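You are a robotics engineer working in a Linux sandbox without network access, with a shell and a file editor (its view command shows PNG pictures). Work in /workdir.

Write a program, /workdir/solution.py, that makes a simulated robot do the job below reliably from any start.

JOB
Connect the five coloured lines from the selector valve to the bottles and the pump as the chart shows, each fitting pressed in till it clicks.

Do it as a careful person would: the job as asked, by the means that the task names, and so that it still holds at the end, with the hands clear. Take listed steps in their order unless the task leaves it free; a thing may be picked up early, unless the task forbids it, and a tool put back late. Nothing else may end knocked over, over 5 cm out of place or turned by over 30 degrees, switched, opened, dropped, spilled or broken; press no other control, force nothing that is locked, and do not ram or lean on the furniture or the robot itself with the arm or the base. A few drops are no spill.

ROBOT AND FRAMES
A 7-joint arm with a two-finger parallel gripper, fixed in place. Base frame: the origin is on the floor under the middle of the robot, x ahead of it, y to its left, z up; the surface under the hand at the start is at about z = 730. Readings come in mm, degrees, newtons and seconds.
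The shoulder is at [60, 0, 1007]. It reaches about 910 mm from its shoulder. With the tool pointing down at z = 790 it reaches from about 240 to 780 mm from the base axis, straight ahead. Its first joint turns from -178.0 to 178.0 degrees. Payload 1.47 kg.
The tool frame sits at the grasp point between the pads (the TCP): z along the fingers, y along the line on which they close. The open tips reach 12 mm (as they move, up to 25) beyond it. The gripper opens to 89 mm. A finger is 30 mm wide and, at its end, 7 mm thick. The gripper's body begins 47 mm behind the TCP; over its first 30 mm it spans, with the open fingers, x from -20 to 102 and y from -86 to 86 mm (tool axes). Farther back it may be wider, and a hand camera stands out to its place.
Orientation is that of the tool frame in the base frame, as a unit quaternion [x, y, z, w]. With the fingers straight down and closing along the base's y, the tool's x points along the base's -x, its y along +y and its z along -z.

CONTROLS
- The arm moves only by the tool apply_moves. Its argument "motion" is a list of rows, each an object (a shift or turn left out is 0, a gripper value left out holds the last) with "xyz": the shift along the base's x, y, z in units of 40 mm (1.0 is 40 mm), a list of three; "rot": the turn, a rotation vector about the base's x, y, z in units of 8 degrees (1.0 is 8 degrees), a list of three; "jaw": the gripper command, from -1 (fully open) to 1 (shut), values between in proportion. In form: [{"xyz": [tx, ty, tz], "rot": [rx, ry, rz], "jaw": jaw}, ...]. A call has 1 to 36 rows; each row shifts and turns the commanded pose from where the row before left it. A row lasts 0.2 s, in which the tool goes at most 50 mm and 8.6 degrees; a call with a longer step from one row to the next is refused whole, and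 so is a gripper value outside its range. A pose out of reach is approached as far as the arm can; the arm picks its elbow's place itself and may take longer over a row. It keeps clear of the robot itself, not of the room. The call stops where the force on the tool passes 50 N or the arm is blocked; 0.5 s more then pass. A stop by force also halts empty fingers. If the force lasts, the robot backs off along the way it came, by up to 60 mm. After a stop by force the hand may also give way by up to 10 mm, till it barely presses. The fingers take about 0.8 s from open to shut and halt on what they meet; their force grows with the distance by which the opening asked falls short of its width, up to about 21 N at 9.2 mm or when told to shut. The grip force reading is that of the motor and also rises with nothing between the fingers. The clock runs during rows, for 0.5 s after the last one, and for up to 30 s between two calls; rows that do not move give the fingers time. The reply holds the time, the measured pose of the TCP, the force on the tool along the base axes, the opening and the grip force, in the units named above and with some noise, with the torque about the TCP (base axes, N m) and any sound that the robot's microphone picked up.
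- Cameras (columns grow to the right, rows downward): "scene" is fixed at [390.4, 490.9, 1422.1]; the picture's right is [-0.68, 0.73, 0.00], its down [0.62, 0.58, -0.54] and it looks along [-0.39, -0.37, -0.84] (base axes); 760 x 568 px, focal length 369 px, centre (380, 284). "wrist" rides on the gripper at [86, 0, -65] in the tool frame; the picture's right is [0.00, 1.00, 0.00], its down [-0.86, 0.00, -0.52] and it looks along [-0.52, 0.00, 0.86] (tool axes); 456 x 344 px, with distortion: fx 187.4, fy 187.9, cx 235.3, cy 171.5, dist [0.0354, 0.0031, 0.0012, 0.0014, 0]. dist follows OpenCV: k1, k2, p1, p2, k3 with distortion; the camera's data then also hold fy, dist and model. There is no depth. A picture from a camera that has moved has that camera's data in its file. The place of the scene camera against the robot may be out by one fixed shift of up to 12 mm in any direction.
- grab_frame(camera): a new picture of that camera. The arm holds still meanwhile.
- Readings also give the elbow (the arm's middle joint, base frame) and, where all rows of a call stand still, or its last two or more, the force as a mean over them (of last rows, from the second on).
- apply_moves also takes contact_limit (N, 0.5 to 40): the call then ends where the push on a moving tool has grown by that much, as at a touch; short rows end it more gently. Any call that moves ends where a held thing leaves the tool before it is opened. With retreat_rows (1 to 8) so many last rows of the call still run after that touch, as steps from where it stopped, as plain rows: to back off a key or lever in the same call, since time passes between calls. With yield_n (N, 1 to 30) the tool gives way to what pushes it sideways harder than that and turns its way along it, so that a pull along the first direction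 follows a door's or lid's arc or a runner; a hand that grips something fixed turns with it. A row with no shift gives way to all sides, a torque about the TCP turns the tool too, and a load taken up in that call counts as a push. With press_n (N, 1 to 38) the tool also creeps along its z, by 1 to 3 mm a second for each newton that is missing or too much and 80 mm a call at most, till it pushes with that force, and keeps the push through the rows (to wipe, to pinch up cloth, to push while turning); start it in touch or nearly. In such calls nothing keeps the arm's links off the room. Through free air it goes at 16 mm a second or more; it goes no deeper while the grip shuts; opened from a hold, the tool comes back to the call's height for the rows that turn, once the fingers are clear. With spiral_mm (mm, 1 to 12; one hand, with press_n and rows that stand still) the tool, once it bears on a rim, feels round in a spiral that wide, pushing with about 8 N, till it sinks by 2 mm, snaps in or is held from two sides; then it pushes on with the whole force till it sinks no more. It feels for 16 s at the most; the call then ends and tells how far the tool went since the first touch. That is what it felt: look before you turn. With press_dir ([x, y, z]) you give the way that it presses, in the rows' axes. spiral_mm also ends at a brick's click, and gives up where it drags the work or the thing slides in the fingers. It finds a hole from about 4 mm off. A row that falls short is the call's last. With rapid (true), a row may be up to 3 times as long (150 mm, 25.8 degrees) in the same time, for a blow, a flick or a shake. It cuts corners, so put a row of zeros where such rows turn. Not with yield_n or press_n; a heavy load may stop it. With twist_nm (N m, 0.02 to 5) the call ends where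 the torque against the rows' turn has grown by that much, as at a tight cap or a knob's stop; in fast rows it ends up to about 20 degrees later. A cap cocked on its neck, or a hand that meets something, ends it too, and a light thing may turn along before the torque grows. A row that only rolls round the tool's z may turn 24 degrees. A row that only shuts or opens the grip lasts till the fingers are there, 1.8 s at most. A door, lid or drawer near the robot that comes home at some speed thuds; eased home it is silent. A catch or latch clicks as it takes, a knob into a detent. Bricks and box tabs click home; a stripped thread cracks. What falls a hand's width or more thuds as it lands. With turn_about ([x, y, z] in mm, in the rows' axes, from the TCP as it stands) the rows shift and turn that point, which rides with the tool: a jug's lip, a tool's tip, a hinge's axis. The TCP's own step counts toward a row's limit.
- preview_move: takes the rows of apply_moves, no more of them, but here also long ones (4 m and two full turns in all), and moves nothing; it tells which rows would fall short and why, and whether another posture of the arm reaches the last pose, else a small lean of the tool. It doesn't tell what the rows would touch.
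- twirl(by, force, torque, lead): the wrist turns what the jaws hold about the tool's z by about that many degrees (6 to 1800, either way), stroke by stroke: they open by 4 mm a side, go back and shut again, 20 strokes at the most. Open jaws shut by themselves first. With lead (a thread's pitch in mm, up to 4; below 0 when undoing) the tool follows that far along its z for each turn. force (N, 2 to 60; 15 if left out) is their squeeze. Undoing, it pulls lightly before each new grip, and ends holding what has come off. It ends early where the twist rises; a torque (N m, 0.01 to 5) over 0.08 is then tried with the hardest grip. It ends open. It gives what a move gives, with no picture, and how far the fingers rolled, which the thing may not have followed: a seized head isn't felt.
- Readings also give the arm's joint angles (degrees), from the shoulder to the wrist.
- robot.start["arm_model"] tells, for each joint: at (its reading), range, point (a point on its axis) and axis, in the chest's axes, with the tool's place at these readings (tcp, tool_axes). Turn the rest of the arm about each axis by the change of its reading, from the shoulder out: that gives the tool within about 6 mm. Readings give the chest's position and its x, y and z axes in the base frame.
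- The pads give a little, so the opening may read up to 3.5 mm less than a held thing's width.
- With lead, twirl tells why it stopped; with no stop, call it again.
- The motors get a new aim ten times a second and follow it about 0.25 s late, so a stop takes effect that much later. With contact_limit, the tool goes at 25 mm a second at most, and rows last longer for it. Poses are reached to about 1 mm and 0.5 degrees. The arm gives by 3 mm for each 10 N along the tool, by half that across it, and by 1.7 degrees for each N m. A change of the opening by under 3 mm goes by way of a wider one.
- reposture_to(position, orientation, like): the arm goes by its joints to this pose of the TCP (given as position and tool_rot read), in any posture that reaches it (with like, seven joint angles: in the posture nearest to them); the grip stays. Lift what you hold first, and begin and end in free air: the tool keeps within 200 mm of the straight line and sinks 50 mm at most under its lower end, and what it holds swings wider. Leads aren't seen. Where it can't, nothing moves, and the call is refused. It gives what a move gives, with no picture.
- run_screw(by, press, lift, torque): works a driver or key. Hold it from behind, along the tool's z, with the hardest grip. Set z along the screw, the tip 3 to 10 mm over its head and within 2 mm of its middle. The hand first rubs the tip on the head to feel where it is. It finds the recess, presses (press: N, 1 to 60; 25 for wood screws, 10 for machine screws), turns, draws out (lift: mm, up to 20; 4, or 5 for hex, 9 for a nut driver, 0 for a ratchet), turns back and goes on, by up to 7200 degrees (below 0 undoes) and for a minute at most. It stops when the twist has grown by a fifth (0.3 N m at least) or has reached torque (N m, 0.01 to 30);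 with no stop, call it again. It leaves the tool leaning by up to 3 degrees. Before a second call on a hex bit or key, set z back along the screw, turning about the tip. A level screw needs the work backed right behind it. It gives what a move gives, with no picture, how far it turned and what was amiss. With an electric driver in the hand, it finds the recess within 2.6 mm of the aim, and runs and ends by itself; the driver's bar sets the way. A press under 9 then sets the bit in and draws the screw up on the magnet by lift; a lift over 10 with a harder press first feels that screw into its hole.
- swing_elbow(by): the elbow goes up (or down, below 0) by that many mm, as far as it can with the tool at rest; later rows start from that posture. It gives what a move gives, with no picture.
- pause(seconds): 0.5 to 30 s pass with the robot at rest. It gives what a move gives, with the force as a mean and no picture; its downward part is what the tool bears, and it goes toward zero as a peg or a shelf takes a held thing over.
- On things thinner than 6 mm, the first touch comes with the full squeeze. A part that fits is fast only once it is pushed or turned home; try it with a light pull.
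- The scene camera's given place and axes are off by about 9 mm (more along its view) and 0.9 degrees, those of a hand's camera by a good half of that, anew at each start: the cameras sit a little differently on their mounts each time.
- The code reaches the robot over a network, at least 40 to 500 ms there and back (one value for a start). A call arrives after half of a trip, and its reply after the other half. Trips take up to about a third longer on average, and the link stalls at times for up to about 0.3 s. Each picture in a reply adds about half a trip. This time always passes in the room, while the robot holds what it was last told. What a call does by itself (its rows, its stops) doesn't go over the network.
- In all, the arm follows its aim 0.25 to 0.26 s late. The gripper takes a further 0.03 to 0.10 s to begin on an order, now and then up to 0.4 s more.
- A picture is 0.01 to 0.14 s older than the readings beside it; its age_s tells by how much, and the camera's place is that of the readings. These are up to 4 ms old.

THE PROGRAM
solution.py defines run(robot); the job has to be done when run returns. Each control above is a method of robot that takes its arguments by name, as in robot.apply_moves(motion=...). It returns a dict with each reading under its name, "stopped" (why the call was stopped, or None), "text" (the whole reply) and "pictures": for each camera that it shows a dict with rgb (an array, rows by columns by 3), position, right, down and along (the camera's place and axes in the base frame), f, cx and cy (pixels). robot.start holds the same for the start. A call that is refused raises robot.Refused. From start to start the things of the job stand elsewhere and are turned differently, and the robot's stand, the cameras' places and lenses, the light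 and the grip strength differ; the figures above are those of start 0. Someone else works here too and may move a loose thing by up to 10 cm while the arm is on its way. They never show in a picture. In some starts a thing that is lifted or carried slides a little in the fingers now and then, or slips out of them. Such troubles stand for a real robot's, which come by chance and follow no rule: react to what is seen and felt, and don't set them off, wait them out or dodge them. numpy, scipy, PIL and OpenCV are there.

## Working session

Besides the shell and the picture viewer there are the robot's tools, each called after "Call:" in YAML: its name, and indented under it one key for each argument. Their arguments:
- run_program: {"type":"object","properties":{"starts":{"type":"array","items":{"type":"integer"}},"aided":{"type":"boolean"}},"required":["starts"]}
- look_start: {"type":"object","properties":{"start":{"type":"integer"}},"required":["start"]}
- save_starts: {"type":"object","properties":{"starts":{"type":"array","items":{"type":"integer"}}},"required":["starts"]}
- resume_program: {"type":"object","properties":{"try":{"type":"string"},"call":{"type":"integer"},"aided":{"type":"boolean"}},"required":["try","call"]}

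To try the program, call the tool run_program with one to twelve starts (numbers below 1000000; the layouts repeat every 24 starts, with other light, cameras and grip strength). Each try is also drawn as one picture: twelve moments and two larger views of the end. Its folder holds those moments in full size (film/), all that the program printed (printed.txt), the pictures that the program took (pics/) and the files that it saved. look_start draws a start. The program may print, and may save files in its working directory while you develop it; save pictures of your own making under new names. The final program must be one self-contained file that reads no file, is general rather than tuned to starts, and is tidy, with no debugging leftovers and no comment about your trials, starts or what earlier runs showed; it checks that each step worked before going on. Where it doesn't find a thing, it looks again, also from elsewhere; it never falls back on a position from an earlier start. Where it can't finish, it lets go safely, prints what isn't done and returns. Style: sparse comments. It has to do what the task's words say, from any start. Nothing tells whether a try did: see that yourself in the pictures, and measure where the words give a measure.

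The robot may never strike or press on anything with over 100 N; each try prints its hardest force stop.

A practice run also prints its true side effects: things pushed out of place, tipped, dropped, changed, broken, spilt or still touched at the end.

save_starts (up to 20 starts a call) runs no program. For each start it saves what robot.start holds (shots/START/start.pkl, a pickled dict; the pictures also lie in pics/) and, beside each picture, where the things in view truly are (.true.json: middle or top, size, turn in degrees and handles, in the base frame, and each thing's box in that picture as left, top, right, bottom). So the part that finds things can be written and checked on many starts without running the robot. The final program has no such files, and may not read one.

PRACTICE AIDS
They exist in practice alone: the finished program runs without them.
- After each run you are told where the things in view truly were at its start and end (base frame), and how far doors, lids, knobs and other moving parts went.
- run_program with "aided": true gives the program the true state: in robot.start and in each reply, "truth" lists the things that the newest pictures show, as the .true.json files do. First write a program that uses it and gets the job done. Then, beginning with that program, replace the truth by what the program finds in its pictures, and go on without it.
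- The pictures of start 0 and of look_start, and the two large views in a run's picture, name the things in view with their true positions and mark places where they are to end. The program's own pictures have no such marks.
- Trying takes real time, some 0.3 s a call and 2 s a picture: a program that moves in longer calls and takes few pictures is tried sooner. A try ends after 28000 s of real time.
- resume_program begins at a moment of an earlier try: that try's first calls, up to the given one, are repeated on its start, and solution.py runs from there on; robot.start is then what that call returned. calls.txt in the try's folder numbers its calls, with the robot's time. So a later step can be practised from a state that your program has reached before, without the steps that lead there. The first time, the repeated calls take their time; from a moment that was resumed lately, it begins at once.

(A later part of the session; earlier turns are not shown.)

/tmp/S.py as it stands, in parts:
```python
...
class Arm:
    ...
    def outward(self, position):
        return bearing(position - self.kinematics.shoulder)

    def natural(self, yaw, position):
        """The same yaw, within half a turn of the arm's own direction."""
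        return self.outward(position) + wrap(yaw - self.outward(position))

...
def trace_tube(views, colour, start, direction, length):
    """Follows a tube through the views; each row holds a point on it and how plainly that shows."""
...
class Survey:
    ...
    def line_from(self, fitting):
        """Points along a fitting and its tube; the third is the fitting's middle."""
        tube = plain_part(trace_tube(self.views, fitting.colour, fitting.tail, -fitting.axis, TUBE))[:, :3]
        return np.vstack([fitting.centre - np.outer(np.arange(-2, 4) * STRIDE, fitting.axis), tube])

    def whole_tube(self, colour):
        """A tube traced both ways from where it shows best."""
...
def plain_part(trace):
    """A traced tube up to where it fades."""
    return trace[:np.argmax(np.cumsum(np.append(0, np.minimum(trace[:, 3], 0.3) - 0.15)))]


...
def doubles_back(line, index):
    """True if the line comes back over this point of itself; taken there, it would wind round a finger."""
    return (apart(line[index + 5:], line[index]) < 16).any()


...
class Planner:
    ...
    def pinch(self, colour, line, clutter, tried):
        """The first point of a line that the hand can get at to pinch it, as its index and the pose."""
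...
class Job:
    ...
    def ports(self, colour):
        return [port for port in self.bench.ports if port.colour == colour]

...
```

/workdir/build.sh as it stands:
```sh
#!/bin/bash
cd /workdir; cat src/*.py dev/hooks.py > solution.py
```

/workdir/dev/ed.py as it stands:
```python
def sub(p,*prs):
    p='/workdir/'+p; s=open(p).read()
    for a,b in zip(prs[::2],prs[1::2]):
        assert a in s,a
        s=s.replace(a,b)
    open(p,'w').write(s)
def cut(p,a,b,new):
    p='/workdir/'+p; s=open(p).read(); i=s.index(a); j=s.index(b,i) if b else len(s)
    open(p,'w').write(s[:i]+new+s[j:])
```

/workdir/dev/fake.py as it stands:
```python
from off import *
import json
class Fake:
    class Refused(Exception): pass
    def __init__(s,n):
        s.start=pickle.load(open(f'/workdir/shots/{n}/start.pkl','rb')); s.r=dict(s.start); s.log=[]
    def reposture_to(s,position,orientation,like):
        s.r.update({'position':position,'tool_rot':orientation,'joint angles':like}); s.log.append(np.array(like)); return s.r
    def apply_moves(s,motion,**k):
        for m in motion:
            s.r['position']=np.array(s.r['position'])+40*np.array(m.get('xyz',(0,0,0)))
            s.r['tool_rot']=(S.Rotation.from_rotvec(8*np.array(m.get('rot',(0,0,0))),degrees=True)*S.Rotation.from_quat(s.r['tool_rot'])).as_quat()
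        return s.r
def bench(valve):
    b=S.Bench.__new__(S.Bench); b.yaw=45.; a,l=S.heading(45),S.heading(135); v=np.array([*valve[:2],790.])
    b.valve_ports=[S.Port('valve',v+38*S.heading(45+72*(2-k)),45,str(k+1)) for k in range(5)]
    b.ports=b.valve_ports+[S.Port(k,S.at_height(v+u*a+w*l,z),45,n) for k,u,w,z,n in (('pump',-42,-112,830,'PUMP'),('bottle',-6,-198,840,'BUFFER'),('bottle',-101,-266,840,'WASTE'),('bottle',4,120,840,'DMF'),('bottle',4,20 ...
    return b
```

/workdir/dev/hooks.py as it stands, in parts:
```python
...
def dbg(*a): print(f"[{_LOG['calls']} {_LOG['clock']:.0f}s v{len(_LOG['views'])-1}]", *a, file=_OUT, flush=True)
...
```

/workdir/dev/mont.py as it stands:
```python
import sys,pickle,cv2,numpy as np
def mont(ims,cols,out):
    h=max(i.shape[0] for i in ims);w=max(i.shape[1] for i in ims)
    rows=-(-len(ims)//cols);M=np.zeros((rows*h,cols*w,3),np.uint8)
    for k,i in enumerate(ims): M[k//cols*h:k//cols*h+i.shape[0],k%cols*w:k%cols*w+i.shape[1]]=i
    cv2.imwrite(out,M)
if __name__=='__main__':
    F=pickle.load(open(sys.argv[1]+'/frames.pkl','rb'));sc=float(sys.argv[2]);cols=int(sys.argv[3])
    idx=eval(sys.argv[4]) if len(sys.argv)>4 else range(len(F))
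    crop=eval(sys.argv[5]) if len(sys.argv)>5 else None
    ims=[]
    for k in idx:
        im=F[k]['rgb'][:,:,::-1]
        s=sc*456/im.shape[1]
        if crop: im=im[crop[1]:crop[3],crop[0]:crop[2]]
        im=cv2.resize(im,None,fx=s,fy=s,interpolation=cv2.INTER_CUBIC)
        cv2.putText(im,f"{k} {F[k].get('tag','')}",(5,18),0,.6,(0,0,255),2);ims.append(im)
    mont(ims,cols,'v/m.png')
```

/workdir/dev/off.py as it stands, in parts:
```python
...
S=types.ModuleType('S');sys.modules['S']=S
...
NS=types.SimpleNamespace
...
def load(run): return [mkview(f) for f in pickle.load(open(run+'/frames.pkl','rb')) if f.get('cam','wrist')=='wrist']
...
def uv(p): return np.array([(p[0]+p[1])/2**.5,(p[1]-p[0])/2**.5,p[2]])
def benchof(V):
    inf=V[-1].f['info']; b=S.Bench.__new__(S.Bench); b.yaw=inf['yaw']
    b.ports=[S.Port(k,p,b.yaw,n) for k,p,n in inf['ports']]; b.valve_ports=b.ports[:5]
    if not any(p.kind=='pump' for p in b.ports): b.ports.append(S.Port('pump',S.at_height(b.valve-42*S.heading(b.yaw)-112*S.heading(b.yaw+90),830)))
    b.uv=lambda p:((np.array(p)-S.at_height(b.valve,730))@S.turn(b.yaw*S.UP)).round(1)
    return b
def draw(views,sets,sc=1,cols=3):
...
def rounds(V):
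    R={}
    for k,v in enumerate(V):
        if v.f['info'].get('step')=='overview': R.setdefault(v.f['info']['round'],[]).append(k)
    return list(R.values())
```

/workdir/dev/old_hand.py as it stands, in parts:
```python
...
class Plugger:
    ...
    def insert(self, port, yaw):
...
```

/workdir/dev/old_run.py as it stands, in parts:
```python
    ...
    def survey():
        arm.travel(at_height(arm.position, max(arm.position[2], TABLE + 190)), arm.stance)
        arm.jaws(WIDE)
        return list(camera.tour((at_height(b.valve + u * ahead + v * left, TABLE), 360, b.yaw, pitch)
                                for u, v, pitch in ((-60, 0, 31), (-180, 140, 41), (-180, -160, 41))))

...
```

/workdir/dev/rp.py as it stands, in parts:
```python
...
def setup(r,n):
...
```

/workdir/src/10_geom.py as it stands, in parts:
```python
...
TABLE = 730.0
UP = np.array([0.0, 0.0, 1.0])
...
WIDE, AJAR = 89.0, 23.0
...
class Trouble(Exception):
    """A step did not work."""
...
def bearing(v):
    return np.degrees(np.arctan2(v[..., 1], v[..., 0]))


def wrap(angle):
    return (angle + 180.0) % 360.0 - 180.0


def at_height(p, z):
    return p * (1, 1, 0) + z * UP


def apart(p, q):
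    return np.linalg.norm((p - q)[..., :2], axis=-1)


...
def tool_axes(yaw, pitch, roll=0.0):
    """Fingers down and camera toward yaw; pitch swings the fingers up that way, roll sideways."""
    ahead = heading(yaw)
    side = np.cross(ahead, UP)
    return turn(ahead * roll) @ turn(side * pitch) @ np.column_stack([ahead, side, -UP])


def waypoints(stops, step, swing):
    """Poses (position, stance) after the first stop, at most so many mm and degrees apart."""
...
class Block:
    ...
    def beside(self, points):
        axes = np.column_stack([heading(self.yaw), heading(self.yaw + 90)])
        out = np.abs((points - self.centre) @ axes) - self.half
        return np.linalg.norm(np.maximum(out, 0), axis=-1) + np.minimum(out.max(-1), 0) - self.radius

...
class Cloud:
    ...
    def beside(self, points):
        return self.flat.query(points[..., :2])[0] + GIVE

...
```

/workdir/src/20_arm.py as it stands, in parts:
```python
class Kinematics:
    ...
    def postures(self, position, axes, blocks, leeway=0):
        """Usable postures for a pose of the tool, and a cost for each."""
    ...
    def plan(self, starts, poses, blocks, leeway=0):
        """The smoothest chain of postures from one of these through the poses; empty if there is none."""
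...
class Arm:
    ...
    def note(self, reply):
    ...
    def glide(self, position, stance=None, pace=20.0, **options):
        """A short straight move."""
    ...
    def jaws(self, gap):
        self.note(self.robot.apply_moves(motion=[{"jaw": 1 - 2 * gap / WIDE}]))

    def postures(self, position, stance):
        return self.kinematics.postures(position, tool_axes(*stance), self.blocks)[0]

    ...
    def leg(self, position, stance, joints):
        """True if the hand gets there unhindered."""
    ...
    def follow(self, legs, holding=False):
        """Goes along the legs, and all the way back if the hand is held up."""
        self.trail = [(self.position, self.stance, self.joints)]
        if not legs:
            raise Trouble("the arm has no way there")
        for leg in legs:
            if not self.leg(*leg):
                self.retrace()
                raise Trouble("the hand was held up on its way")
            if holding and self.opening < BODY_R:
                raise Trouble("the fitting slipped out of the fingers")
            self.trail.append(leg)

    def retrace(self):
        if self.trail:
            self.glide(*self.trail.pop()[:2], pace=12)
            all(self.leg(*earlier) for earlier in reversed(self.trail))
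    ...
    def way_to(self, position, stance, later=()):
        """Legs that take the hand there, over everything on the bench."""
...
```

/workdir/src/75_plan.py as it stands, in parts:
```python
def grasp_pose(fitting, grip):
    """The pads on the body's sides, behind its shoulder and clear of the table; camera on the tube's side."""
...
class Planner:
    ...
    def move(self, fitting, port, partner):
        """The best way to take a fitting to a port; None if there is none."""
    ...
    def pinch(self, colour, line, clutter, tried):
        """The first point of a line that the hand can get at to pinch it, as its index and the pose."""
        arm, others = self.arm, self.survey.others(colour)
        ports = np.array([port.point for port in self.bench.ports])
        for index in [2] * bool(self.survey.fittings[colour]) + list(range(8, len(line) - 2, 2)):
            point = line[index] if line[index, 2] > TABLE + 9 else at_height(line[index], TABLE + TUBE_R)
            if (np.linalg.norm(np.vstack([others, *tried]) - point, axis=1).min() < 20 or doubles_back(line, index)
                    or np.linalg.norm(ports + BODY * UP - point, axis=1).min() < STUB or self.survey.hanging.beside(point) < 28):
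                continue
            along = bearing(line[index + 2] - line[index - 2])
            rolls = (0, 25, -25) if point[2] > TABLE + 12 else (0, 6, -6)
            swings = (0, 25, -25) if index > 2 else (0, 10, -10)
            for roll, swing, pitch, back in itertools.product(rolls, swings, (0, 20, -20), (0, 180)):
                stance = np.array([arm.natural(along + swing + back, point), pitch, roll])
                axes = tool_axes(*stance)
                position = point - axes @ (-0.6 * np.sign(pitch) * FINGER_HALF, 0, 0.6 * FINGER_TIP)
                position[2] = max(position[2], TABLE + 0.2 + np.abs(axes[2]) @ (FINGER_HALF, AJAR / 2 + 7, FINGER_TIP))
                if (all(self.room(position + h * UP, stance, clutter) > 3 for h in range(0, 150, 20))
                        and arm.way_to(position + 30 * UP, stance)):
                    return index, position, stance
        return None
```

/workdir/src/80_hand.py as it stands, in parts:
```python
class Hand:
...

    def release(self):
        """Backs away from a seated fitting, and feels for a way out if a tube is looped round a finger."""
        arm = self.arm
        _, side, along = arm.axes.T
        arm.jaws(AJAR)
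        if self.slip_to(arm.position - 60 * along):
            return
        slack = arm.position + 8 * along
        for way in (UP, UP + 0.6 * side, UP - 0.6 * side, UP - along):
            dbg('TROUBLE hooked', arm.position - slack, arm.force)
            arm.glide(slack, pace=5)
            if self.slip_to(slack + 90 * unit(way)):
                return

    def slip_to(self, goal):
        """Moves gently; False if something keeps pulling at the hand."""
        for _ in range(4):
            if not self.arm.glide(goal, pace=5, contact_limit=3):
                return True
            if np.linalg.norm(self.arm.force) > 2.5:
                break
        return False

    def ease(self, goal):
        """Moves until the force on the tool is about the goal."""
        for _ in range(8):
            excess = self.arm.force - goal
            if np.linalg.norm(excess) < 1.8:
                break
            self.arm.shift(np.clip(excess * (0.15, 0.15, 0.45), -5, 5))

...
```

```bash
cd /workdir && python3 - <<'P'
import pickle,numpy as np,sys
sys.path.insert(0,'dev')
from off import *
r='runs/045_start4038'; b=benchof([NS(f=pickle.load(open(r+'/frames.pkl','rb'))[-1])]); print(b.valve)
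for n in pickle.load(open(r+'/log.pkl','rb'))['notes']:
    if 669<=n[0]<=696: print(n[0],n[1][:5],n[2],b.uv(n[3]),np.round(n[6]))
P
grep -n "home\|seen" runs/045_start4038/dbg.txt | sed -n 11,14p | cut -c1-200
```

```text
[201.91 633.05 790.49]
669 apply 904.5 [-128.3 -176.2   28.5] [ 73.  22.  -1. 125. -20.  42. -46.]
670 apply 905.7 [-128.3 -176.2   28.6] [ 73.  22.  -1. 125. -20.  42. -46.]
671 apply 907.7 [-129.6 -175.7   51.7] [ 73.  20.  -0. 125. -20.  46. -46.]
672 pause 908.8 [-129.6 -175.7   51.7] [ 73.  20.  -0. 125. -20.  46. -46.]
674 repos 910.2 [-128.7 -176.    73.9] [ 73.  17.   0. 124. -19.  49. -48.]
675 repos 911.2 [-166.7 -152.1  137.6] [ 74.   6.   3. 126. -12.  57. -42.]
676 repos 912.2 [-205.3 -129.2  200.2] [ 75.  -4.   5. 127.  -6.  65. -36.]
677 repos 913.3 [-242.8 -106.4  263.9] [ 80. -12.   4. 124.  -2.  74. -27.]
678 repos 914.5 [-282.   -83.   327.4] [ 81. -18.   8. 119.   2.  82. -16.]
679 repos 915.5 [-319.8  -59.6  390.9] [ 85. -21.   9. 112.   3.  88.  -3.]
680 repos 916.6 [-267.1  -18.6  347.8] [ 83.  -9.  10. 108.   2.  81.  -2.]
681 repos 917.6 [-214.8   22.6  304.7] [ 82.   4.  11. 102.  -1.  75.  -0.]
682 repos 918.9 [-162.    63.9  262.1] [82. 18. 11. 90. -4. 72.  2.]
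683 repos 920.2 [-110.1  105.8  219.9] [84. 34. 11. 74. -6. 74.  3.]
684 repos 921.4 [-108.8  137.7  202.2] [ 84.  32.  13.  81. -12.  60.  24.]
685 repos 922.7 [-108.1  171.4  184.3] [ 88.  35.  12.  82. -22.  52.  49.]
686 repos 924.0 [-108.2  205.3  166.7] [ 94.  42.  12.  75. -36.  55.  75.]
687 repos 925.3 [-107.3  204.8  167.1] [ 96.  39.  12.  84. -60.  51.  96.]
688 repos 926.5 [-108.2  204.7  166.7] [ 98.  40.  13.  88. -83.  57. 116.]
689 repos 927.7 [-108.8  204.8  166.6] [ 101.   43.   14.   91. -100.   69.  130.]
690 repos 928.5 [-108.5  204.7  166.9] [ 101.   43.   14.   91. -100.   68.  130.]
691 pause 929.6 [-108.5  204.7  166.8] [ 101.   43.   14.   91. -100.   69.  130.]
693 apply 932.6 [-17.  205.7 153. ] [  96.   52.   11.   77. -104.   61.  126.]
694 apply 934.0 [-18.4 203.9 147.4] [  96.   52.   11.   78. -104.   61.  126.]
695 apply 935.4 [-19.1 204.6 147.4] [  96.   52.   11.   78. -104.   61.  126.]
696 apply 936.8 [-19.6 203.7 145.3] [  96.   52.   11.   78. -104.   61.  127.]
69:[564 758s v50] seen {'red': [([-209, -39, 6], -158, 0, 0.85)]}
78:[624 839s v54] home [-0.39 -0.01 10.26] -0.6
79:[654 877s v57] seen {'green': [([-75, 213, 6], 90, 0, 0.86), ([-75, -185, 6], -90, 0, 0.8)], 'blue': [([-129, 209, 6], 91, 0, 0.89), ([-129, -188, 7], -91, 0, 0.84)]}
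89:[722 973s v61] home [ 0.99 -0.66 10.86] -0.7
```

```bash
cd /workdir && cat > solution.py <<'P'
import numpy as np, time
from scipy.spatial.transform import Rotation as R
V=np.array([201.9,633.05,730]); A=R.from_euler('z',45,degrees=True).as_matrix()
def run(robot):
    def show(tag):
        r=robot.grab_frame(camera='scene')
        print(tag,r.get('clock'),[(((np.array(t['centre'])-V)@A).round().astype(int).tolist(),t.get('tilt')) for t in r['truth'] if 'blue' in t['name'] and t['centre'][2]<1020])
    def go(u,like):
        p=V+A@u; y=np.arctan2(p[1],p[0]-60); M=np.array([[np.cos(y),np.sin(y),0],[np.sin(y),-np.cos(y),0],[0,0,-1]]).T
        robot.reposture_to(position=p.tolist(),orientation=R.from_matrix(M).as_quat().tolist(),like=like)
    go((-320,-60,390),[85,-21,9,112,3,88,-3])
    for k in range(22): show(k); time.sleep(0.15)
    for u,l in (((-267.1,-18.6,347.8),[83,-9,10,108,2,81,-2]),((-214.8,22.6,304.7),[82,4,11,102,-1,75,0]),((-162,63.9,262.1),[82,18,11,90,-4,72,2]),((-110,105,220),[84,34,11,74,-6,74,3])):
        go(u,l); show(u)
P
```

```text
(no output)
```

Call:
resume_program:
  try: "045_start4038"
  call: 678
  aided: true

```text
start 4038: the program ran to its end; ended at 927 s after 31 calls; force stops 0; side effects: sv blue line b is still touched; picture: runs/046_start4038/film.png
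truly, at the start (base frame, mm): red line middle [-6.0, 476.0, 732.0]; red fitting middle [-154.0, 610.0, 736.0], turned 48.0 degrees; red fitting middle [143.0, 342.0, 736.0], turned 48.0 degrees; white line middle [79.0, 451.0, 732.0]; white fitting middle [-62.0, 592.0, 736.0], turned 45.0 degrees; white fitting middle [221.0, 311.0, 736.0], turned 45.0 degrees; yellow line middle [77.0, 513.0, 732.0]; yellow fitting middle [-59.0, 659.0, 736.0], turned 43.0 degrees; yellow fitting middle [214.0, 367.0, 736.0], turned 43.0 degrees; blue line middle [101.0, 551.0, 732.0]; blue fitting middle [-40.0, 692.0, 736.0], turned 45.0 degrees; blue fitting middle [243.0, 409.0, 736.0], turned 45.0 degrees; green line middle [138.0, 590.0, 732.0]; green fitting middle [-3.0, 731.0, 736.0], turned 45.0 degrees; green fitting middle [279.0, 448.0, 736.0], turned 45.0 degrees; tip rack middle [534.0, 315.0, 757.0], turned -45.0 degrees
truly, at the end (base frame, mm): red line middle [195.0, 686.0, 852.0]; red fitting middle [119.0, 720.0, 850.0], turned 69.0 degrees; red fitting middle [184.0, 667.0, 800.0], turned -113.0 degrees; white line middle [282.0, 624.0, 898.0]; white fitting middle [229.0, 660.0, 800.0], turned 54.0 degrees; white fitting middle [251.0, 524.0, 840.0], turned -133.0 degrees; yellow line middle [323.0, 505.0, 857.0]; yellow fitting middle [235.0, 616.0, 800.0], turned 50.0 degrees; yellow fitting middle [318.0, 374.0, 850.0], turned -161.0 degrees; blue line middle [27.0, 584.0, 814.0]; blue fitting middle [-3.0, 415.0, 736.0], turned -28.0 degrees; blue fitting middle [50.0, 624.0, 926.0], turned -31.0 degrees; green line middle [138.0, 590.0, 732.0]; green fitting middle [-3.0, 731.0, 736.0], turned 45.0 degrees; green fitting middle [279.0, 448.0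, 736.0], turned 45.0 degrees; manifold cover middle [-60.0, 937.0, 739.0], turned -45.0 degrees
0 None [([-356, -57, 228], None), ([-457, -113, 68], 43)]
1 None [([-266, 7, 221], None), ([-263, 48, 27], 13)]
2 None [([-262, 9, 219], None), ([-215, 54, 30], 16)]
3 None [([-284, -31, 214], None), ([-262, -34, 20], 18)]
4 None [([-270, -33, 214], None), ([-251, -64, 19], 19)]
5 None [([-274, -30, 213], None), ([-253, -62, 19], 21)]
6 None [([-275, -31, 213], None), ([-253, -62, 19], 21)]
7 None [([-275, -31, 213], None), ([-253, -62, 19], 21)]
8 None [([-275, -31, 213], None), ([-253, -62, 19], 21)]
9 None [([-275, -31, 213], None), ([-253, -62, 19], 21)]
10 None [([-275, -31, 213], None), ([-253, -62, 19], 21)]
11 None [([-275, -31, 213], None), ([-253, -62, 19], 21)]
12 None [([-275, -31, 213], None), ([-253, -62, 19], 21)]
13 None [([-275, -31, 213], None), ([-253, -62, 19], 21)]
14 None [([-275, -31, 213], None), ([-253, -62, 19], 21)]
15 None [([-275, -31, 213], None), ([-253, -62, 19], 21)]
16 None [([-275, -31, 213], None), ([-253, -62, 19], 21)]
17 None [([-275, -31, 213], None), ([-253, -62, 19], 21)]
18 None [([-275, -31, 213], None), ([-253, -62, 19], 21)]
19 None [([-275, -31, 213], None), ([-253, -62, 19], 21)]
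20 None [([-275, -31, 213], None), ([-253, -62, 19], 21)]
21 None [([-275, -31, 213], None), ([-253, -62, 19], 21)]
(-267.1, -18.6, 347.8) None [([-229, 44, 180], None), ([-264, 8, 11], 63)]
(-214.8, 22.6, 304.7) None [([-187, 63, 146], None), ([-273, -2, 10], 68), ([-218, 18, 280], 75)]
(-162, 63.9, 262.1) None [([-178, 75, 110], None), ([-300, -9, 5], 78), ([-167, 59, 237], 75)]
(-110, 105, 220) None [([-158, 89, 84], None), ([-299, -9, 6], 84), ([-115, 100, 195], 75)]
```

```bash
cd /workdir && python3 - <<'P'
import sys; sys.path.insert(0,'dev')
from ed import *
cut('src/80_hand.py','    def release(self):','    def ease(self, goal):','''    def release(self):
        """Backs away from a seated fitting, and feels for a way out if a tube is looped round a finger."""
        arm = self.arm
        _, side, along = arm.axes.T
        slack = arm.position - 14 * along + 2 * UP
        arm.jaws(AJAR)
        for way in (-46 * along, 90 * UP, 75 * UP + 45 * side, 75 * UP - 45 * side, 60 * (UP - along)):
            arm.glide(slack, pace=5)
            if self.slip_to(slack + way):
                break
            dbg('TROUBLE hooked', arm.position - slack, arm.force)

    def slip_to(self, goal):
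        """Moves gently; False if something keeps pulling at the hand."""
        for _ in range(8):
            if not self.arm.glide(goal, pace=5, contact_limit=3):
                break
            if np.linalg.norm(self.arm.force) > 2.5:
                return False
        return True

''')
sub('src/20_arm.py','''            self.trail.append(leg)
''','''            self.trail.append(leg)
            if leg is highest and self.position[2] > TABLE + 280 and self.opening < AJAR - 5:
                # A line that is lifted off the table swings for a moment.
                self.note(self.robot.pause(seconds=4))
''','''            raise Trouble("the arm has no way there")
''','''            raise Trouble("the arm has no way there")
        highest = max(legs, key=lambda leg: leg[0][2])
''')
sub('src/75_plan.py','(0, 20, -20), (0, 180)','(0, 20, -20, 38, -38), (0, 180)')
P
python3 - <<'P'
import sys; sys.path.insert(0,'dev')
from off import *
for r in ('045_start4038','045_start5118'): print([(i,x[0],len(x)) for i,x in enumerate(rounds(load('runs/'+r)))][6:10])
P
python3 dev/rp.py 045_4038:8; cat > /tmp/w.py <<'P'
import sys; sys.path.insert(0,'/workdir/dev')
from rp import *
job,vs=setup('runs/045_start5118',7); pl,arm=job.planner,job.arm; f=pl.survey.fittings['blue'][0]; p,q=job.ports('blue'); m=pl.move(f,p,q)
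N=[n for n in pickle.load(open('runs/045_start5118/log.pkl','rb'))['notes'] if n[0]<=713][-1]; print(N)
pos,st=S.grasp_pose(f,m.grip); arm.position=np.array(N[3]); arm.joints=np.array(N[6]); arm.stance=st*(1,0,0); print(st,[s for _,s in m.stops])
print(len(arm.way_to(pos+35*S.UP,st)),[len(arm.way_to(pos+35*S.UP,st,m.stops[:k])) for k in range(1,8)])
poses=[(a,S.tool_axes(*s)) for a,s in S.waypoints([(pos,st)]+m.stops,90,20)]
print(np.array(arm.kinematics.plan(arm.postures(pos,st),poses,arm.blocks)).round())
P
python3 /tmp/w.py
```

```text
[(6, 55, 3), (7, 62, 3), (8, 65, 6), (9, 71, 3)]
[(6, 55, 3), (7, 62, 3), (8, 66, 3), (9, 70, 3)]
045_4038:8 [('b', [-23, 310])] 0.1
    there is no room to get hold of it
(712, 'pause', 955.4, [-172.5, 622.1, 920.2], [0.31, 0.24, 0.12], 22.7, [101.9, 43.3, 14.6, 63.5, -10.6, 74.2, 74.9], [0.0, -0.02, 0.01])
[ 40.48 -15.01   3.  ] [array([ 40.48, -15.01,   3.  ]), array([70.19, -7.5 ,  1.5 ]), array([99.89,  0.  ,  0.  ]), array([88.52, 25.  ,  0.  ]), array([88.52, 75.  ,  0.  ]), array([38.07, 75.  ,  0.  ]), array([38.07, 75.  ,  0.  ])]
3 [3, 3, 3, 3, 3, 3, 3]
[[100.  62.   2.  49.  14.  74.  56.]
 [101.  59.   1.  53.   9.  75.  43.]
 [101.  54.   1.  61.   4.  70.  29.]
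 [100.  48.   2.  72.   0.  63.  16.]
 [ 97.  43.   4.  82.  -3.  55.   2.]
 [ 93.  26.   1. 111.  -1.  31.   1.]
 [ 89.  15.  -0. 131.   0.   9.  -0.]
 [ 89.  18.  -1. 141.  -1. -20.   1.]
 [ 88.  28.   0. 144.  -0. -51.  -0.]
 [ 87.  44.   1. 139.  -0. -78.  -1.]
 [ 94.  45.   8. 135.  30. -78.  -5.]
 [ 97.  50.  15. 122.  55. -79. -15.]
 [ 95.  60.  26. 102.  70. -88. -27.]
 [ 94.  60.  21.  98.  68. -83. -29.]
 [ 93.  62.  16.  93.  67. -77. -31.]]
```

```bash
cd /workdir && cat > /tmp/w.py <<'P'
import sys; sys.path.insert(0,'/workdir/dev')
from rp import *
job,vs=setup('runs/045_start4038',8); pl,arm,b=job.planner,job.arm,job.bench; f=pl.survey.fittings['blue'][0]; line=pl.survey.line_from(f)
print(len(line),[b.uv(p).round().astype(int).tolist() for p in line[::4]])
for index in (2,8,10,12,14,16):
    point=S.at_height(line[index],732); along=S.bearing(line[index+2]-line[index-2]); o=[]
    for swing,pitch,back in itertools.product((0,-25),(0,20,38,-20,-38),(0,180)):
        st=np.array([arm.natural(along+swing+back,point),pitch,0]); ax=S.tool_axes(*st); pos=point-ax@(-0.6*np.sign(pitch)*14.5,0,15); pos[2]=max(pos[2],730.2+np.abs(ax[2])@(14.5,18.5,25))
        room=min(pl.room(pos+h*S.UP,st) for h in range(0,150,20)); n=[len(arm.postures(S.at_height(pos,z),st)) for z in (pos[2],pos[2]+30,920)]
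        if room>3 and any(n): o.append((swing,pitch,back,round(room),n))
    print(index,round(S.apart(point,arm.kinematics.shoulder)),round(S.wrap(along-arm.outward(point))),S.doubles_back(line,index),round(pl.survey.hanging.beside(point)),o)
P
python3 /tmp/w.py
```

```text
58 [[-20, 321, 6], [-26, 298, 6], [-33, 274, 5], [-36, 250, 4], [-36, 226, 6], [-32, 204, 12], [-22, 183, 18], [-11, 165, 28], [-13, 155, 49], [-17, 149, 72], [-22, 136, 91], [-23, 118, 106], [-22, 101, 123], [-20, 86, 142], [-18, 75, 163]]
2 841 -155 False 192 [(-25, 38, 180, 6, [0, 0, 72]), (-25, -38, 0, 6, [0, 0, 42])]
8 807 -154 False 159 []
10 797 -148 False 148 []
12 787 -143 False 137 []
14 778 -139 False 126 []
16 769 -133 False 115 []
```

```bash
cd /workdir && cat > /tmp/w.py <<'P'
import sys; sys.path.insert(0,'/workdir/dev')
from rp import *
job,vs=setup('runs/045_start4038',8); pl,arm,b=job.planner,job.arm,job.bench; sv=pl.survey; port=job.ports('blue')[1]
A=sv.whole_tube('blue'); B=S.plain_part(S.trace_tube(vs,'blue',port.point+30*S.UP,S.UP,S.TUBE))[::-1,:3]
for line in (A,A[::-1],B):
    print(len(line),[b.uv(p).round().astype(int).tolist() for p in line[::5]]); p=pl.pinch('blue',line,[],[]); print(p and (p[0],b.uv(line[p[0]]),p[2]))
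draw(vs[:3]+vs[-1:],[(A,(0,0,255)),(B,(0,255,255))],1.5,2)
P
python3 /tmp/w.py
```

```text
56 [[-25, 323, 2], [-27, 293, 6], [-35, 264, 7], [-37, 235, 6], [-29, 206, 2], [-17, 182, 11], [-14, 162, 32], [-15, 154, 61], [-22, 138, 85], [-22, 118, 107], [-25, 102, 132], [-24, 91, 160]]
None
56 [[-24, 91, 160], [-25, 102, 132], [-22, 118, 107], [-22, 138, 85], [-15, 154, 61], [-14, 162, 32], [-17, 182, 11], [-29, 206, 2], [-37, 235, 6], [-35, 264, 7], [-27, 293, 6], [-25, 323, 2]]
None
0 []Traceback (most recent call last):
  File "/tmp/w.py", line 6, in <module>
    print(len(line),[b.uv(p).round().astype(int).tolist() for p in line[::5]]); p=pl.pinch('blue',line,[],[]); print(p and (p[0],b.uv(line[p[0]]),p[2]))
                                                                                  ~~~~~~~~^^^^^^^^^^^^^^^^^^^
  File "/tmp/S.py", line 1207, in pinch
    point = line[index] if line[index, 2] > TABLE + 9 else at_height(line[index], TABLE + TUBE_R)
                           ~~~~^^^^^^^^^^
IndexError: index 2 is out of bounds for axis 0 with size 0
```

View /workdir/v/m.png

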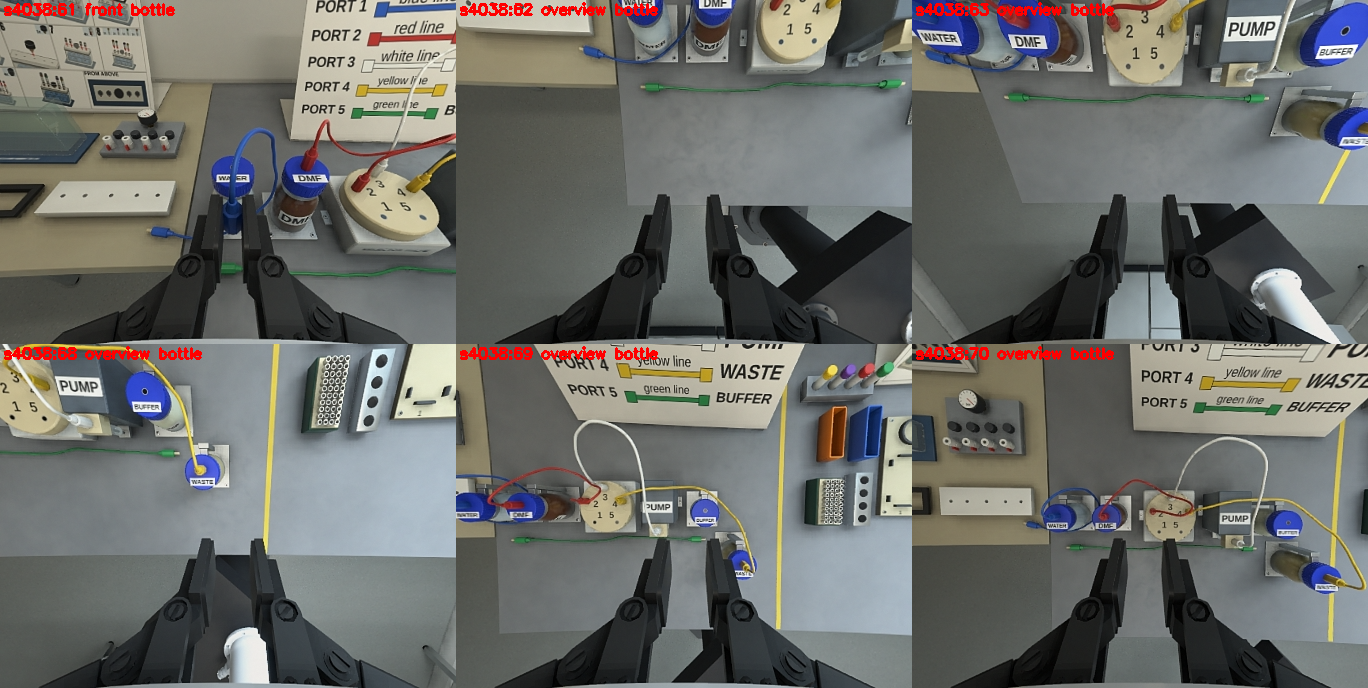

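```bash
cd /workdir && sed -i 's/(0, 20, -20, 38, -38), (0, 180)/(0, 20, -20), (0, 180)/' src/75_plan.py && ./build.sh; python3 -c "print([(n,n%24) for n in (4062,4032,4040,4030,4054,4035,4087,4022)])"
```

```text
[(4062, 6), (4032, 0), (4040, 8), (4030, 22), (4054, 22), (4035, 3), (4087, 7), (4022, 14)]
```

Call:
run_program:
  starts: [4062,4032,4040,4030,4054,4035,4087,4022]

```text
start 4062: the program ran to its end; ended at 1462 s after 1033 calls; force stops 0; side effects: none; picture: runs/047_start4062/film.png
truly, at the start (base frame, mm): red line middle [-6.0, 476.0, 732.0]; red fitting middle [-154.0, 610.0, 736.0], turned 48.0 degrees; red fitting middle [143.0, 342.0, 736.0], turned 48.0 degrees; white line middle [79.0, 451.0, 732.0]; white fitting middle [-62.0, 592.0, 736.0], turned 45.0 degrees; white fitting middle [221.0, 311.0, 736.0], turned 45.0 degrees; yellow line middle [77.0, 513.0, 732.0]; yellow fitting middle [-59.0, 659.0, 736.0], turned 43.0 degrees; yellow fitting middle [214.0, 367.0, 736.0], turned 43.0 degrees; blue line middle [101.0, 551.0, 732.0]; blue fitting middle [-40.0, 692.0, 736.0], turned 45.0 degrees; blue fitting middle [243.0, 409.0, 736.0], turned 45.0 degrees; green line middle [138.0, 590.0, 732.0]; green fitting middle [-3.0, 731.0, 736.0], turned 45.0 degrees; green fitting middle [279.0, 448.0, 736.0], turned 45.0 degrees
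truly, at the end (base frame, mm): red line middle [195.0, 686.0, 851.0]; red fitting middle [120.0, 721.0, 850.0], turned 68.0 degrees; red fitting middle [184.0, 667.0, 800.0], turned -112.0 degrees; white line middle [288.0, 622.0, 892.0]; white fitting middle [229.0, 660.0, 800.0], turned 54.0 degrees; white fitting middle [251.0, 524.0, 840.0], turned -133.0 degrees; yellow line middle [323.0, 508.0, 858.0]; yellow fitting middle [235.0, 616.0, 800.0], turned 55.0 degrees; yellow fitting middle [318.0, 374.0, 850.0], turned -162.0 degrees; blue line middle [107.0, 727.0, 826.0]; blue fitting middle [164.0, 627.0, 800.0], turned 159.0 degrees; blue fitting middle [60.0, 781.0, 850.0], turned -112.0 degrees; green line middle [273.0, 541.0, 862.0]; green fitting middle [196.0, 595.0, 800.0], turned 16.0 degrees; green fitting middle [337.0, 489.0, 850.0], turned -117.0 degrees; line chart middle [495.0, 734.0, 863.0], turned -48.0 degrees
All five lines are connected.

start 4032: the program ran to its end; ended at 1441 s after 1011 calls; force stops 0; side effects: none; picture: runs/047_start4032/film.png
truly, at the start (base frame, mm): red line middle [60.0, 425.0, 732.0]; red fitting middle [-88.0, 559.0, 736.0], turned 48.0 degrees; red fitting middle [208.0, 290.0, 736.0], turned 48.0 degrees; white line middle [133.0, 443.0, 732.0]; white fitting middle [-15.0, 577.0, 736.0], turned 48.0 degrees; white fitting middle [282.0, 309.0, 736.0], turned 48.0 degrees; yellow line middle [102.0, 498.0, 732.0]; yellow fitting middle [-40.0, 639.0, 736.0], turned 45.0 degrees; yellow fitting middle [243.0, 356.0, 736.0], turned 45.0 degrees; blue line middle [136.0, 515.0, 732.0]; blue fitting middle [-5.0, 657.0, 736.0], turned 45.0 degrees; blue fitting middle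 [278.0, 374.0, 736.0], turned 45.0 degrees; green line middle [151.0, 562.0, 732.0]; green fitting middle [7.0, 701.0, 736.0], turned 46.0 degrees; green fitting middle [294.0, 422.0, 736.0], turned 46.0 degrees
truly, at the end (base frame, mm): red line middle [231.0, 648.0, 850.0]; red fitting middle [155.0, 685.0, 850.0], turned 69.0 degrees; red fitting middle [220.0, 631.0, 800.0], turned -112.0 degrees; white line middle [323.0, 585.0, 892.0]; white fitting middle [264.0, 624.0, 800.0], turned 54.0 degrees; white fitting middle [286.0, 488.0, 840.0], turned -140.0 degrees; yellow line middle [358.0, 470.0, 863.0]; yellow fitting middle [271.0, 580.0, 800.0], turned 9.0 degrees; blue line middle [141.0, 689.0, 832.0]; blue fitting middle [199.0, 591.0, 800.0], turned -164.0 degrees; blue fitting middle [95.0, 745.0, 851.0], turned -113.0 degrees; green line middle [308.0, 506.0, 863.0]; green fitting middle [231.0, 560.0, 800.0], turned -171.0 degrees; manifold cover middle [-25.0, 902.0, 739.0], turned -45.0 degrees; stopcock middle [98.0, 944.0, 753.0], turned -45.0 degrees; stopcock middle [73.0, 970.0, 753.0], turned -45.0 degrees
All five lines are connected.

start 4040: the program ran to its end; ended at 1515 s after 1115 calls; force stops 0; side effects: none; picture: runs/047_start4040/film.png
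truly, at the start (base frame, mm): red line middle [97.0, 458.0, 732.0]; red fitting middle [-46.0, 598.0, 736.0], turned 46.0 degrees; red fitting middle [241.0, 319.0, 736.0], turned 46.0 degrees; white line middle [168.0, 467.0, 732.0]; white fitting middle [27.0, 607.0, 736.0], turned 46.0 degrees; white fitting middle [319.0, 337.0, 736.0], turned 45.0 degrees; yellow line middle [127.0, 531.0, 733.0]; yellow fitting middle [-12.0, 673.0, 736.0], turned 45.0 degrees; yellow fitting middle [223.0, 363.0, 736.0], turned 11.0 degrees; blue line middle [172.0, 551.0, 732.0]; blue fitting middle [30.0, 692.0, 736.0], turned 45.0 degrees; blue fitting middle [313.0, 409.0, 736.0], turned 45.0 degrees; green line middle [189.0, 585.0, 732.0]; green fitting middle [48.0, 727.0, 736.0], turned 45.0 degrees; green fitting middle [331.0, 444.0, 736.0], turned 45.0 degrees; tip rack middle [605.0, 315.0, 757.0], turned -45.0 degrees
truly, at the end (base frame, mm): red line middle [266.0, 685.0, 853.0]; red fitting middle [190.0, 721.0, 850.0], turned 68.0 degrees; red fitting middle [255.0, 667.0, 800.0], turned -113.0 degrees; white line middle [351.0, 627.0, 894.0]; white fitting middle [299.0, 660.0, 800.0], turned 54.0 degrees; white fitting middle [322.0, 524.0, 840.0], turned -133.0 degrees; yellow line middle [393.0, 510.0, 863.0]; yellow fitting middle [306.0, 615.0, 800.0], turned 53.0 degrees; yellow fitting middle [388.0, 374.0, 850.0], turned -162.0 degrees; blue line middle [166.0, 687.0, 855.0]; blue fitting middle [234.0, 627.0, 800.0], turned 60.0 degrees; blue fitting middle [130.0, 780.0, 850.0], turned -112.0 degrees; green line middle [358.0, 555.0, 869.0]; green fitting middle [266.0, 595.0, 800.0], turned 14.0 degrees; green fitting middle [408.0, 489.0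, 850.0], turned -126.0 degrees; line chart middle [521.0, 722.0, 863.0], turned -40.0 degrees
All five lines are connected.

start 4030: the program ran to its end; ended at 1630 s after 1058 calls; force stops 0; side effects: none; picture: runs/047_start4030/film.png
truly, at the start (base frame, mm): red line middle [80.0, 473.0, 732.0]; red fitting middle [-56.0, 620.0, 736.0], turned 43.0 degrees; red fitting middle [215.0, 326.0, 736.0], turned 43.0 degrees; white line middle [119.0, 498.0, 732.0]; white fitting middle [-22.0, 640.0, 736.0], turned 45.0 degrees; white fitting middle [261.0, 357.0, 736.0], turned 45.0 degrees; yellow line middle [137.0, 533.0, 732.0]; yellow fitting middle [-4.0, 675.0, 736.0], turned 45.0 degrees; yellow fitting middle [279.0, 392.0, 736.0], turned 45.0 degrees; blue line middle [172.0, 551.0, 732.0]; blue fitting middle [30.0, 692.0, 736.0], turned 45.0 degrees; blue fitting middle [313.0, 409.0, 736.0], turned 45.0 degrees; green line middle [202.0, 584.0, 732.0]; green fitting middle [63.0, 727.0, 736.0], turned 44.0 degrees; green fitting middle [342.0, 440.0, 736.0], turned 44.0 degrees
truly, at the end (base frame, mm): red line middle [266.0, 685.0, 853.0]; red fitting middle [190.0, 720.0, 850.0], turned 69.0 degrees; red fitting middle [255.0, 667.0, 800.0], turned -114.0 degrees; white line middle [354.0, 624.0, 897.0]; white fitting middle [299.0, 660.0, 800.0], turned 54.0 degrees; white fitting middle [322.0, 524.0, 840.0], turned -134.0 degrees; yellow line middle [393.0, 506.0, 860.0]; yellow fitting middle [306.0, 616.0, 800.0], turned 54.0 degrees; yellow fitting middle [388.0, 374.0, 850.0], turned -161.0 degrees; blue line middle [177.0, 717.0, 814.0]; blue fitting middle [235.0, 627.0, 800.0], turned -164.0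 degrees; blue fitting middle [130.0, 781.0, 850.0], turned -112.0 degrees; green line middle [348.0, 528.0, 814.0]; green fitting middle [266.0, 595.0, 800.0], turned -31.0 degrees; green fitting middle [408.0, 489.0, 850.0], turned -122.0 degrees; line chart middle [501.0, 669.0, 863.0], turned -55.0 degrees
All five lines are connected.

start 4054: the program ran to its end; ended at 1725 s after 1093 calls; force stops 0; side effects: none; picture: runs/047_start4054/film.png
truly, at the start (base frame, mm): red line middle [80.0, 473.0, 732.0]; red fitting middle [-56.0, 620.0, 736.0], turned 43.0 degrees; red fitting middle [215.0, 326.0, 736.0], turned 43.0 degrees; white line middle [119.0, 498.0, 732.0]; white fitting middle [-22.0, 640.0, 736.0], turned 45.0 degrees; white fitting middle [261.0, 357.0, 736.0], turned 45.0 degrees; yellow line middle [137.0, 533.0, 732.0]; yellow fitting middle [-4.0, 675.0, 736.0], turned 45.0 degrees; yellow fitting middle [279.0, 392.0, 736.0], turned 45.0 degrees; blue line middle [172.0, 551.0, 732.0]; blue fitting middle [30.0, 692.0, 736.0], turned 45.0 degrees; blue fitting middle [313.0, 409.0, 736.0], turned 45.0 degrees; green line middle [202.0, 584.0, 732.0]; green fitting middle [63.0, 727.0, 736.0], turned 44.0 degrees; green fitting middle [342.0, 440.0, 736.0], turned 44.0 degrees; tip rack middle [605.0, 315.0, 757.0], turned -45.0 degrees
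truly, at the end (base frame, mm): red line middle [266.0, 686.0, 854.0]; red fitting middle [190.0, 720.0, 850.0], turned 67.0 degrees; red fitting middle [255.0, 667.0, 800.0], turned -113.0 degrees; white line middle [353.0, 623.0, 897.0]; white fitting middle [299.0, 660.0, 800.0], turned 54.0 degrees; white fitting middle [322.0, 524.0, 840.0], turned -135.0 degrees; yellow line middle [393.0, 507.0, 860.0]; yellow fitting middle [306.0, 616.0, 800.0], turned 52.0 degrees; yellow fitting middle [388.0, 374.0, 850.0], turned -162.0 degrees; blue line middle [178.0, 710.0, 810.0]; blue fitting middle [235.0, 627.0, 800.0], turned 152.0 degrees; blue fitting middle [130.0, 780.0, 850.0], turned -113.0 degrees; green line middle [340.0, 541.0, 859.0]; green fitting middle [266.0, 595.0, 800.0], turned 60.0 degrees; green fitting middle [408.0, 488.0, 850.0], turned -123.0 degrees; line chart middle [501.0, 669.0, 863.0], turned -55.0 degrees
All five lines are connected.

start 4035: the program ran to its end; ended at 1722 s after 1111 calls; force stops 0; side effects: none; picture: runs/047_start4035/film.png
truly, at the start (base frame, mm): red line middle [138.0, 409.0, 732.0]; red fitting middle [8.0, 560.0, 736.0], turned 41.0 degrees; red fitting middle [269.0, 258.0, 736.0], turned 41.0 degrees; white line middle [262.0, 456.0, 733.0]; white fitting middle [153.0, 624.0, 736.0], turned 37.0 degrees; white fitting middle [364.0, 284.0, 736.0], turned 32.0 degrees; yellow line middle [161.0, 459.0, 732.0]; yellow fitting middle [32.0, 612.0, 736.0], turned 40.0 degrees; yellow fitting middle [290.0, 307.0, 736.0], turned 40.0 degrees; blue line middle [206.0, 516.0, 732.0]; blue fitting middle [66.0, 657.0, 736.0], turned 44.0 degrees; blue fitting middle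 [346.0, 377.0, 736.0], turned 36.0 degrees; green line middle [237.0, 559.0, 732.0]; green fitting middle [104.0, 709.0, 736.0], turned 42.0 degrees; green fitting middle [369.0, 410.0, 736.0], turned 42.0 degrees
truly, at the end (base frame, mm): red line middle [324.0, 670.0, 876.0]; red fitting middle [225.0, 685.0, 850.0], turned 66.0 degrees; red fitting middle [290.0, 631.0, 800.0], turned -121.0 degrees; white line middle [329.0, 569.0, 821.0]; white fitting middle [335.0, 624.0, 800.0], turned 157.0 degrees; yellow line middle [428.0, 470.0, 860.0]; yellow fitting middle [341.0, 580.0, 800.0], turned 49.0 degrees; yellow fitting middle [423.0, 339.0, 850.0], turned -168.0 degrees; blue line middle [214.0, 690.0, 826.0]; blue fitting middle [270.0, 592.0, 800.0], turned 144.0 degrees; blue fitting middle [166.0, 745.0, 850.0], turned -113.0 degrees; green line middle [385.0, 491.0, 820.0]; green fitting middle [301.0, 560.0, 800.0], turned -89.0 degrees; manifold cover middle [46.0, 902.0, 739.0], turned -45.0 degrees; stopcock middle [169.0, 944.0, 753.0], turned -45.0 degrees; stopcock middle [144.0, 970.0, 753.0], turned -45.0 degrees
All five lines are connected.

start 4087: the program ran to its end; ended at 1725 s after 1050 calls; force stops 0; side effects: none; picture: runs/047_start4087/film.png
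truly, at the start (base frame, mm): red line middle [115.0, 421.0, 732.0]; red fitting middle [-20.0, 568.0, 736.0], turned 43.0 degrees; red fitting middle [251.0, 274.0, 736.0], turned 43.0 degrees; white line middle [120.0, 483.0, 732.0]; white fitting middle [-21.0, 625.0, 736.0], turned 45.0 degrees; white fitting middle [262.0, 342.0, 736.0], turned 45.0 degrees; yellow line middle [146.0, 525.0, 732.0]; yellow fitting middle [3.0, 666.0, 736.0], turned 45.0 degrees; yellow fitting middle [288.0, 384.0, 736.0], turned 45.0 degrees; blue line middle [172.0, 551.0, 732.0]; blue fitting middle [30.0, 692.0, 736.0], turned 45.0 degrees; blue fitting middle [313.0, 409.0, 736.0], turned 45.0 degrees; green line middle [214.0, 584.0, 732.0]; green fitting middle [76.0, 729.0, 736.0], turned 44.0 degrees; green fitting middle [353.0, 440.0, 736.0], turned 44.0 degrees; tip rack middle [605.0, 315.0, 757.0], turned -45.0 degrees
truly, at the end (base frame, mm): red line middle [266.0, 685.0, 848.0]; red fitting middle [190.0, 720.0, 850.0], turned 67.0 degrees; red fitting middle [255.0, 667.0, 800.0], turned -112.0 degrees; white line middle [364.0, 620.0, 881.0]; white fitting middle [299.0, 660.0, 800.0], turned 21.0 degrees; white fitting middle [322.0, 524.0, 840.0], turned -135.0 degrees; yellow line middle [384.0, 512.0, 882.0]; yellow fitting middle [306.0, 616.0, 800.0], turned 53.0 degrees; yellow fitting middle [388.0, 374.0, 850.0], turned -162.0 degrees; blue line middle [183.0, 718.0, 820.0]; blue fitting middle [235.0, 627.0, 800.0], turned 106.0 degrees; blue fitting middle [131.0, 781.0, 851.0], turned -113.0 degrees; green line middle [347.0, 544.0, 864.0]; green fitting middle [266.0, 595.0, 800.0], turned 15.0 degrees; green fitting middle [408.0,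 489.0, 850.0], turned -109.0 degrees; line chart middle [550.0, 717.0, 863.0], turned -31.0 degrees
All five lines are connected.

start 4022: the program ran to its end; ended at 1444 s after 998 calls; force stops 0; side effects: none; picture: runs/047_start4022/film.png
truly, at the start (base frame, mm): red line middle [141.0, 360.0, 732.0]; red fitting middle [-9.0, 493.0, 736.0], turned 48.0 degrees; red fitting middle [291.0, 228.0, 736.0], turned 48.0 degrees; white line middle [106.0, 432.0, 732.0]; white fitting middle [-35.0, 574.0, 736.0], turned 45.0 degrees; white fitting middle [247.0, 290.0, 736.0], turned 45.0 degrees; yellow line middle [143.0, 454.0, 732.0]; yellow fitting middle [5.0, 599.0, 736.0], turned 44.0 degrees; yellow fitting middle [281.0, 309.0, 736.0], turned 44.0 degrees; blue line middle [167.0, 485.0, 732.0]; blue fitting middle [27.0, 628.0, 736.0], turned 44.0 degrees; blue fitting middle [307.0, 342.0, 736.0], turned 44.0 degrees; green line middle [203.0, 506.0, 732.0]; green fitting middle [63.0, 650.0, 736.0], turned 44.0 degrees; green fitting middle [342.0, 363.0, 736.0], turned 44.0 degrees
truly, at the end (base frame, mm): red line middle [267.0, 596.0, 846.0]; red fitting middle [190.0, 650.0, 850.0], turned 68.0 degrees; red fitting middle [255.0, 596.0, 800.0], turned -120.0 degrees; white line middle [363.0, 549.0, 886.0]; white fitting middle [299.0, 589.0, 800.0], turned 53.0 degrees; white fitting middle [322.0, 453.0, 840.0], turned -147.0 degrees; yellow line middle [391.0, 426.0, 859.0]; yellow fitting middle [306.0, 545.0, 800.0], turned 2.0 degrees; yellow fitting middle [388.0, 304.0, 850.0], turned -176.0 degrees; blue line middle [154.0, 656.0, 830.0]; blue fitting middle [235.0, 556.0, 800.0], turned -80.0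 degrees; blue fitting middle [130.0, 710.0, 850.0], turned -113.0 degrees; green line middle [330.0, 464.0, 867.0]; green fitting middle [266.0, 525.0, 800.0], turned 2.0 degrees; green fitting middle [408.0, 418.0, 850.0], turned -122.0 degrees; manifold cover middle [11.0, 866.0, 739.0], turned -45.0 degrees
All five lines are connected.
```

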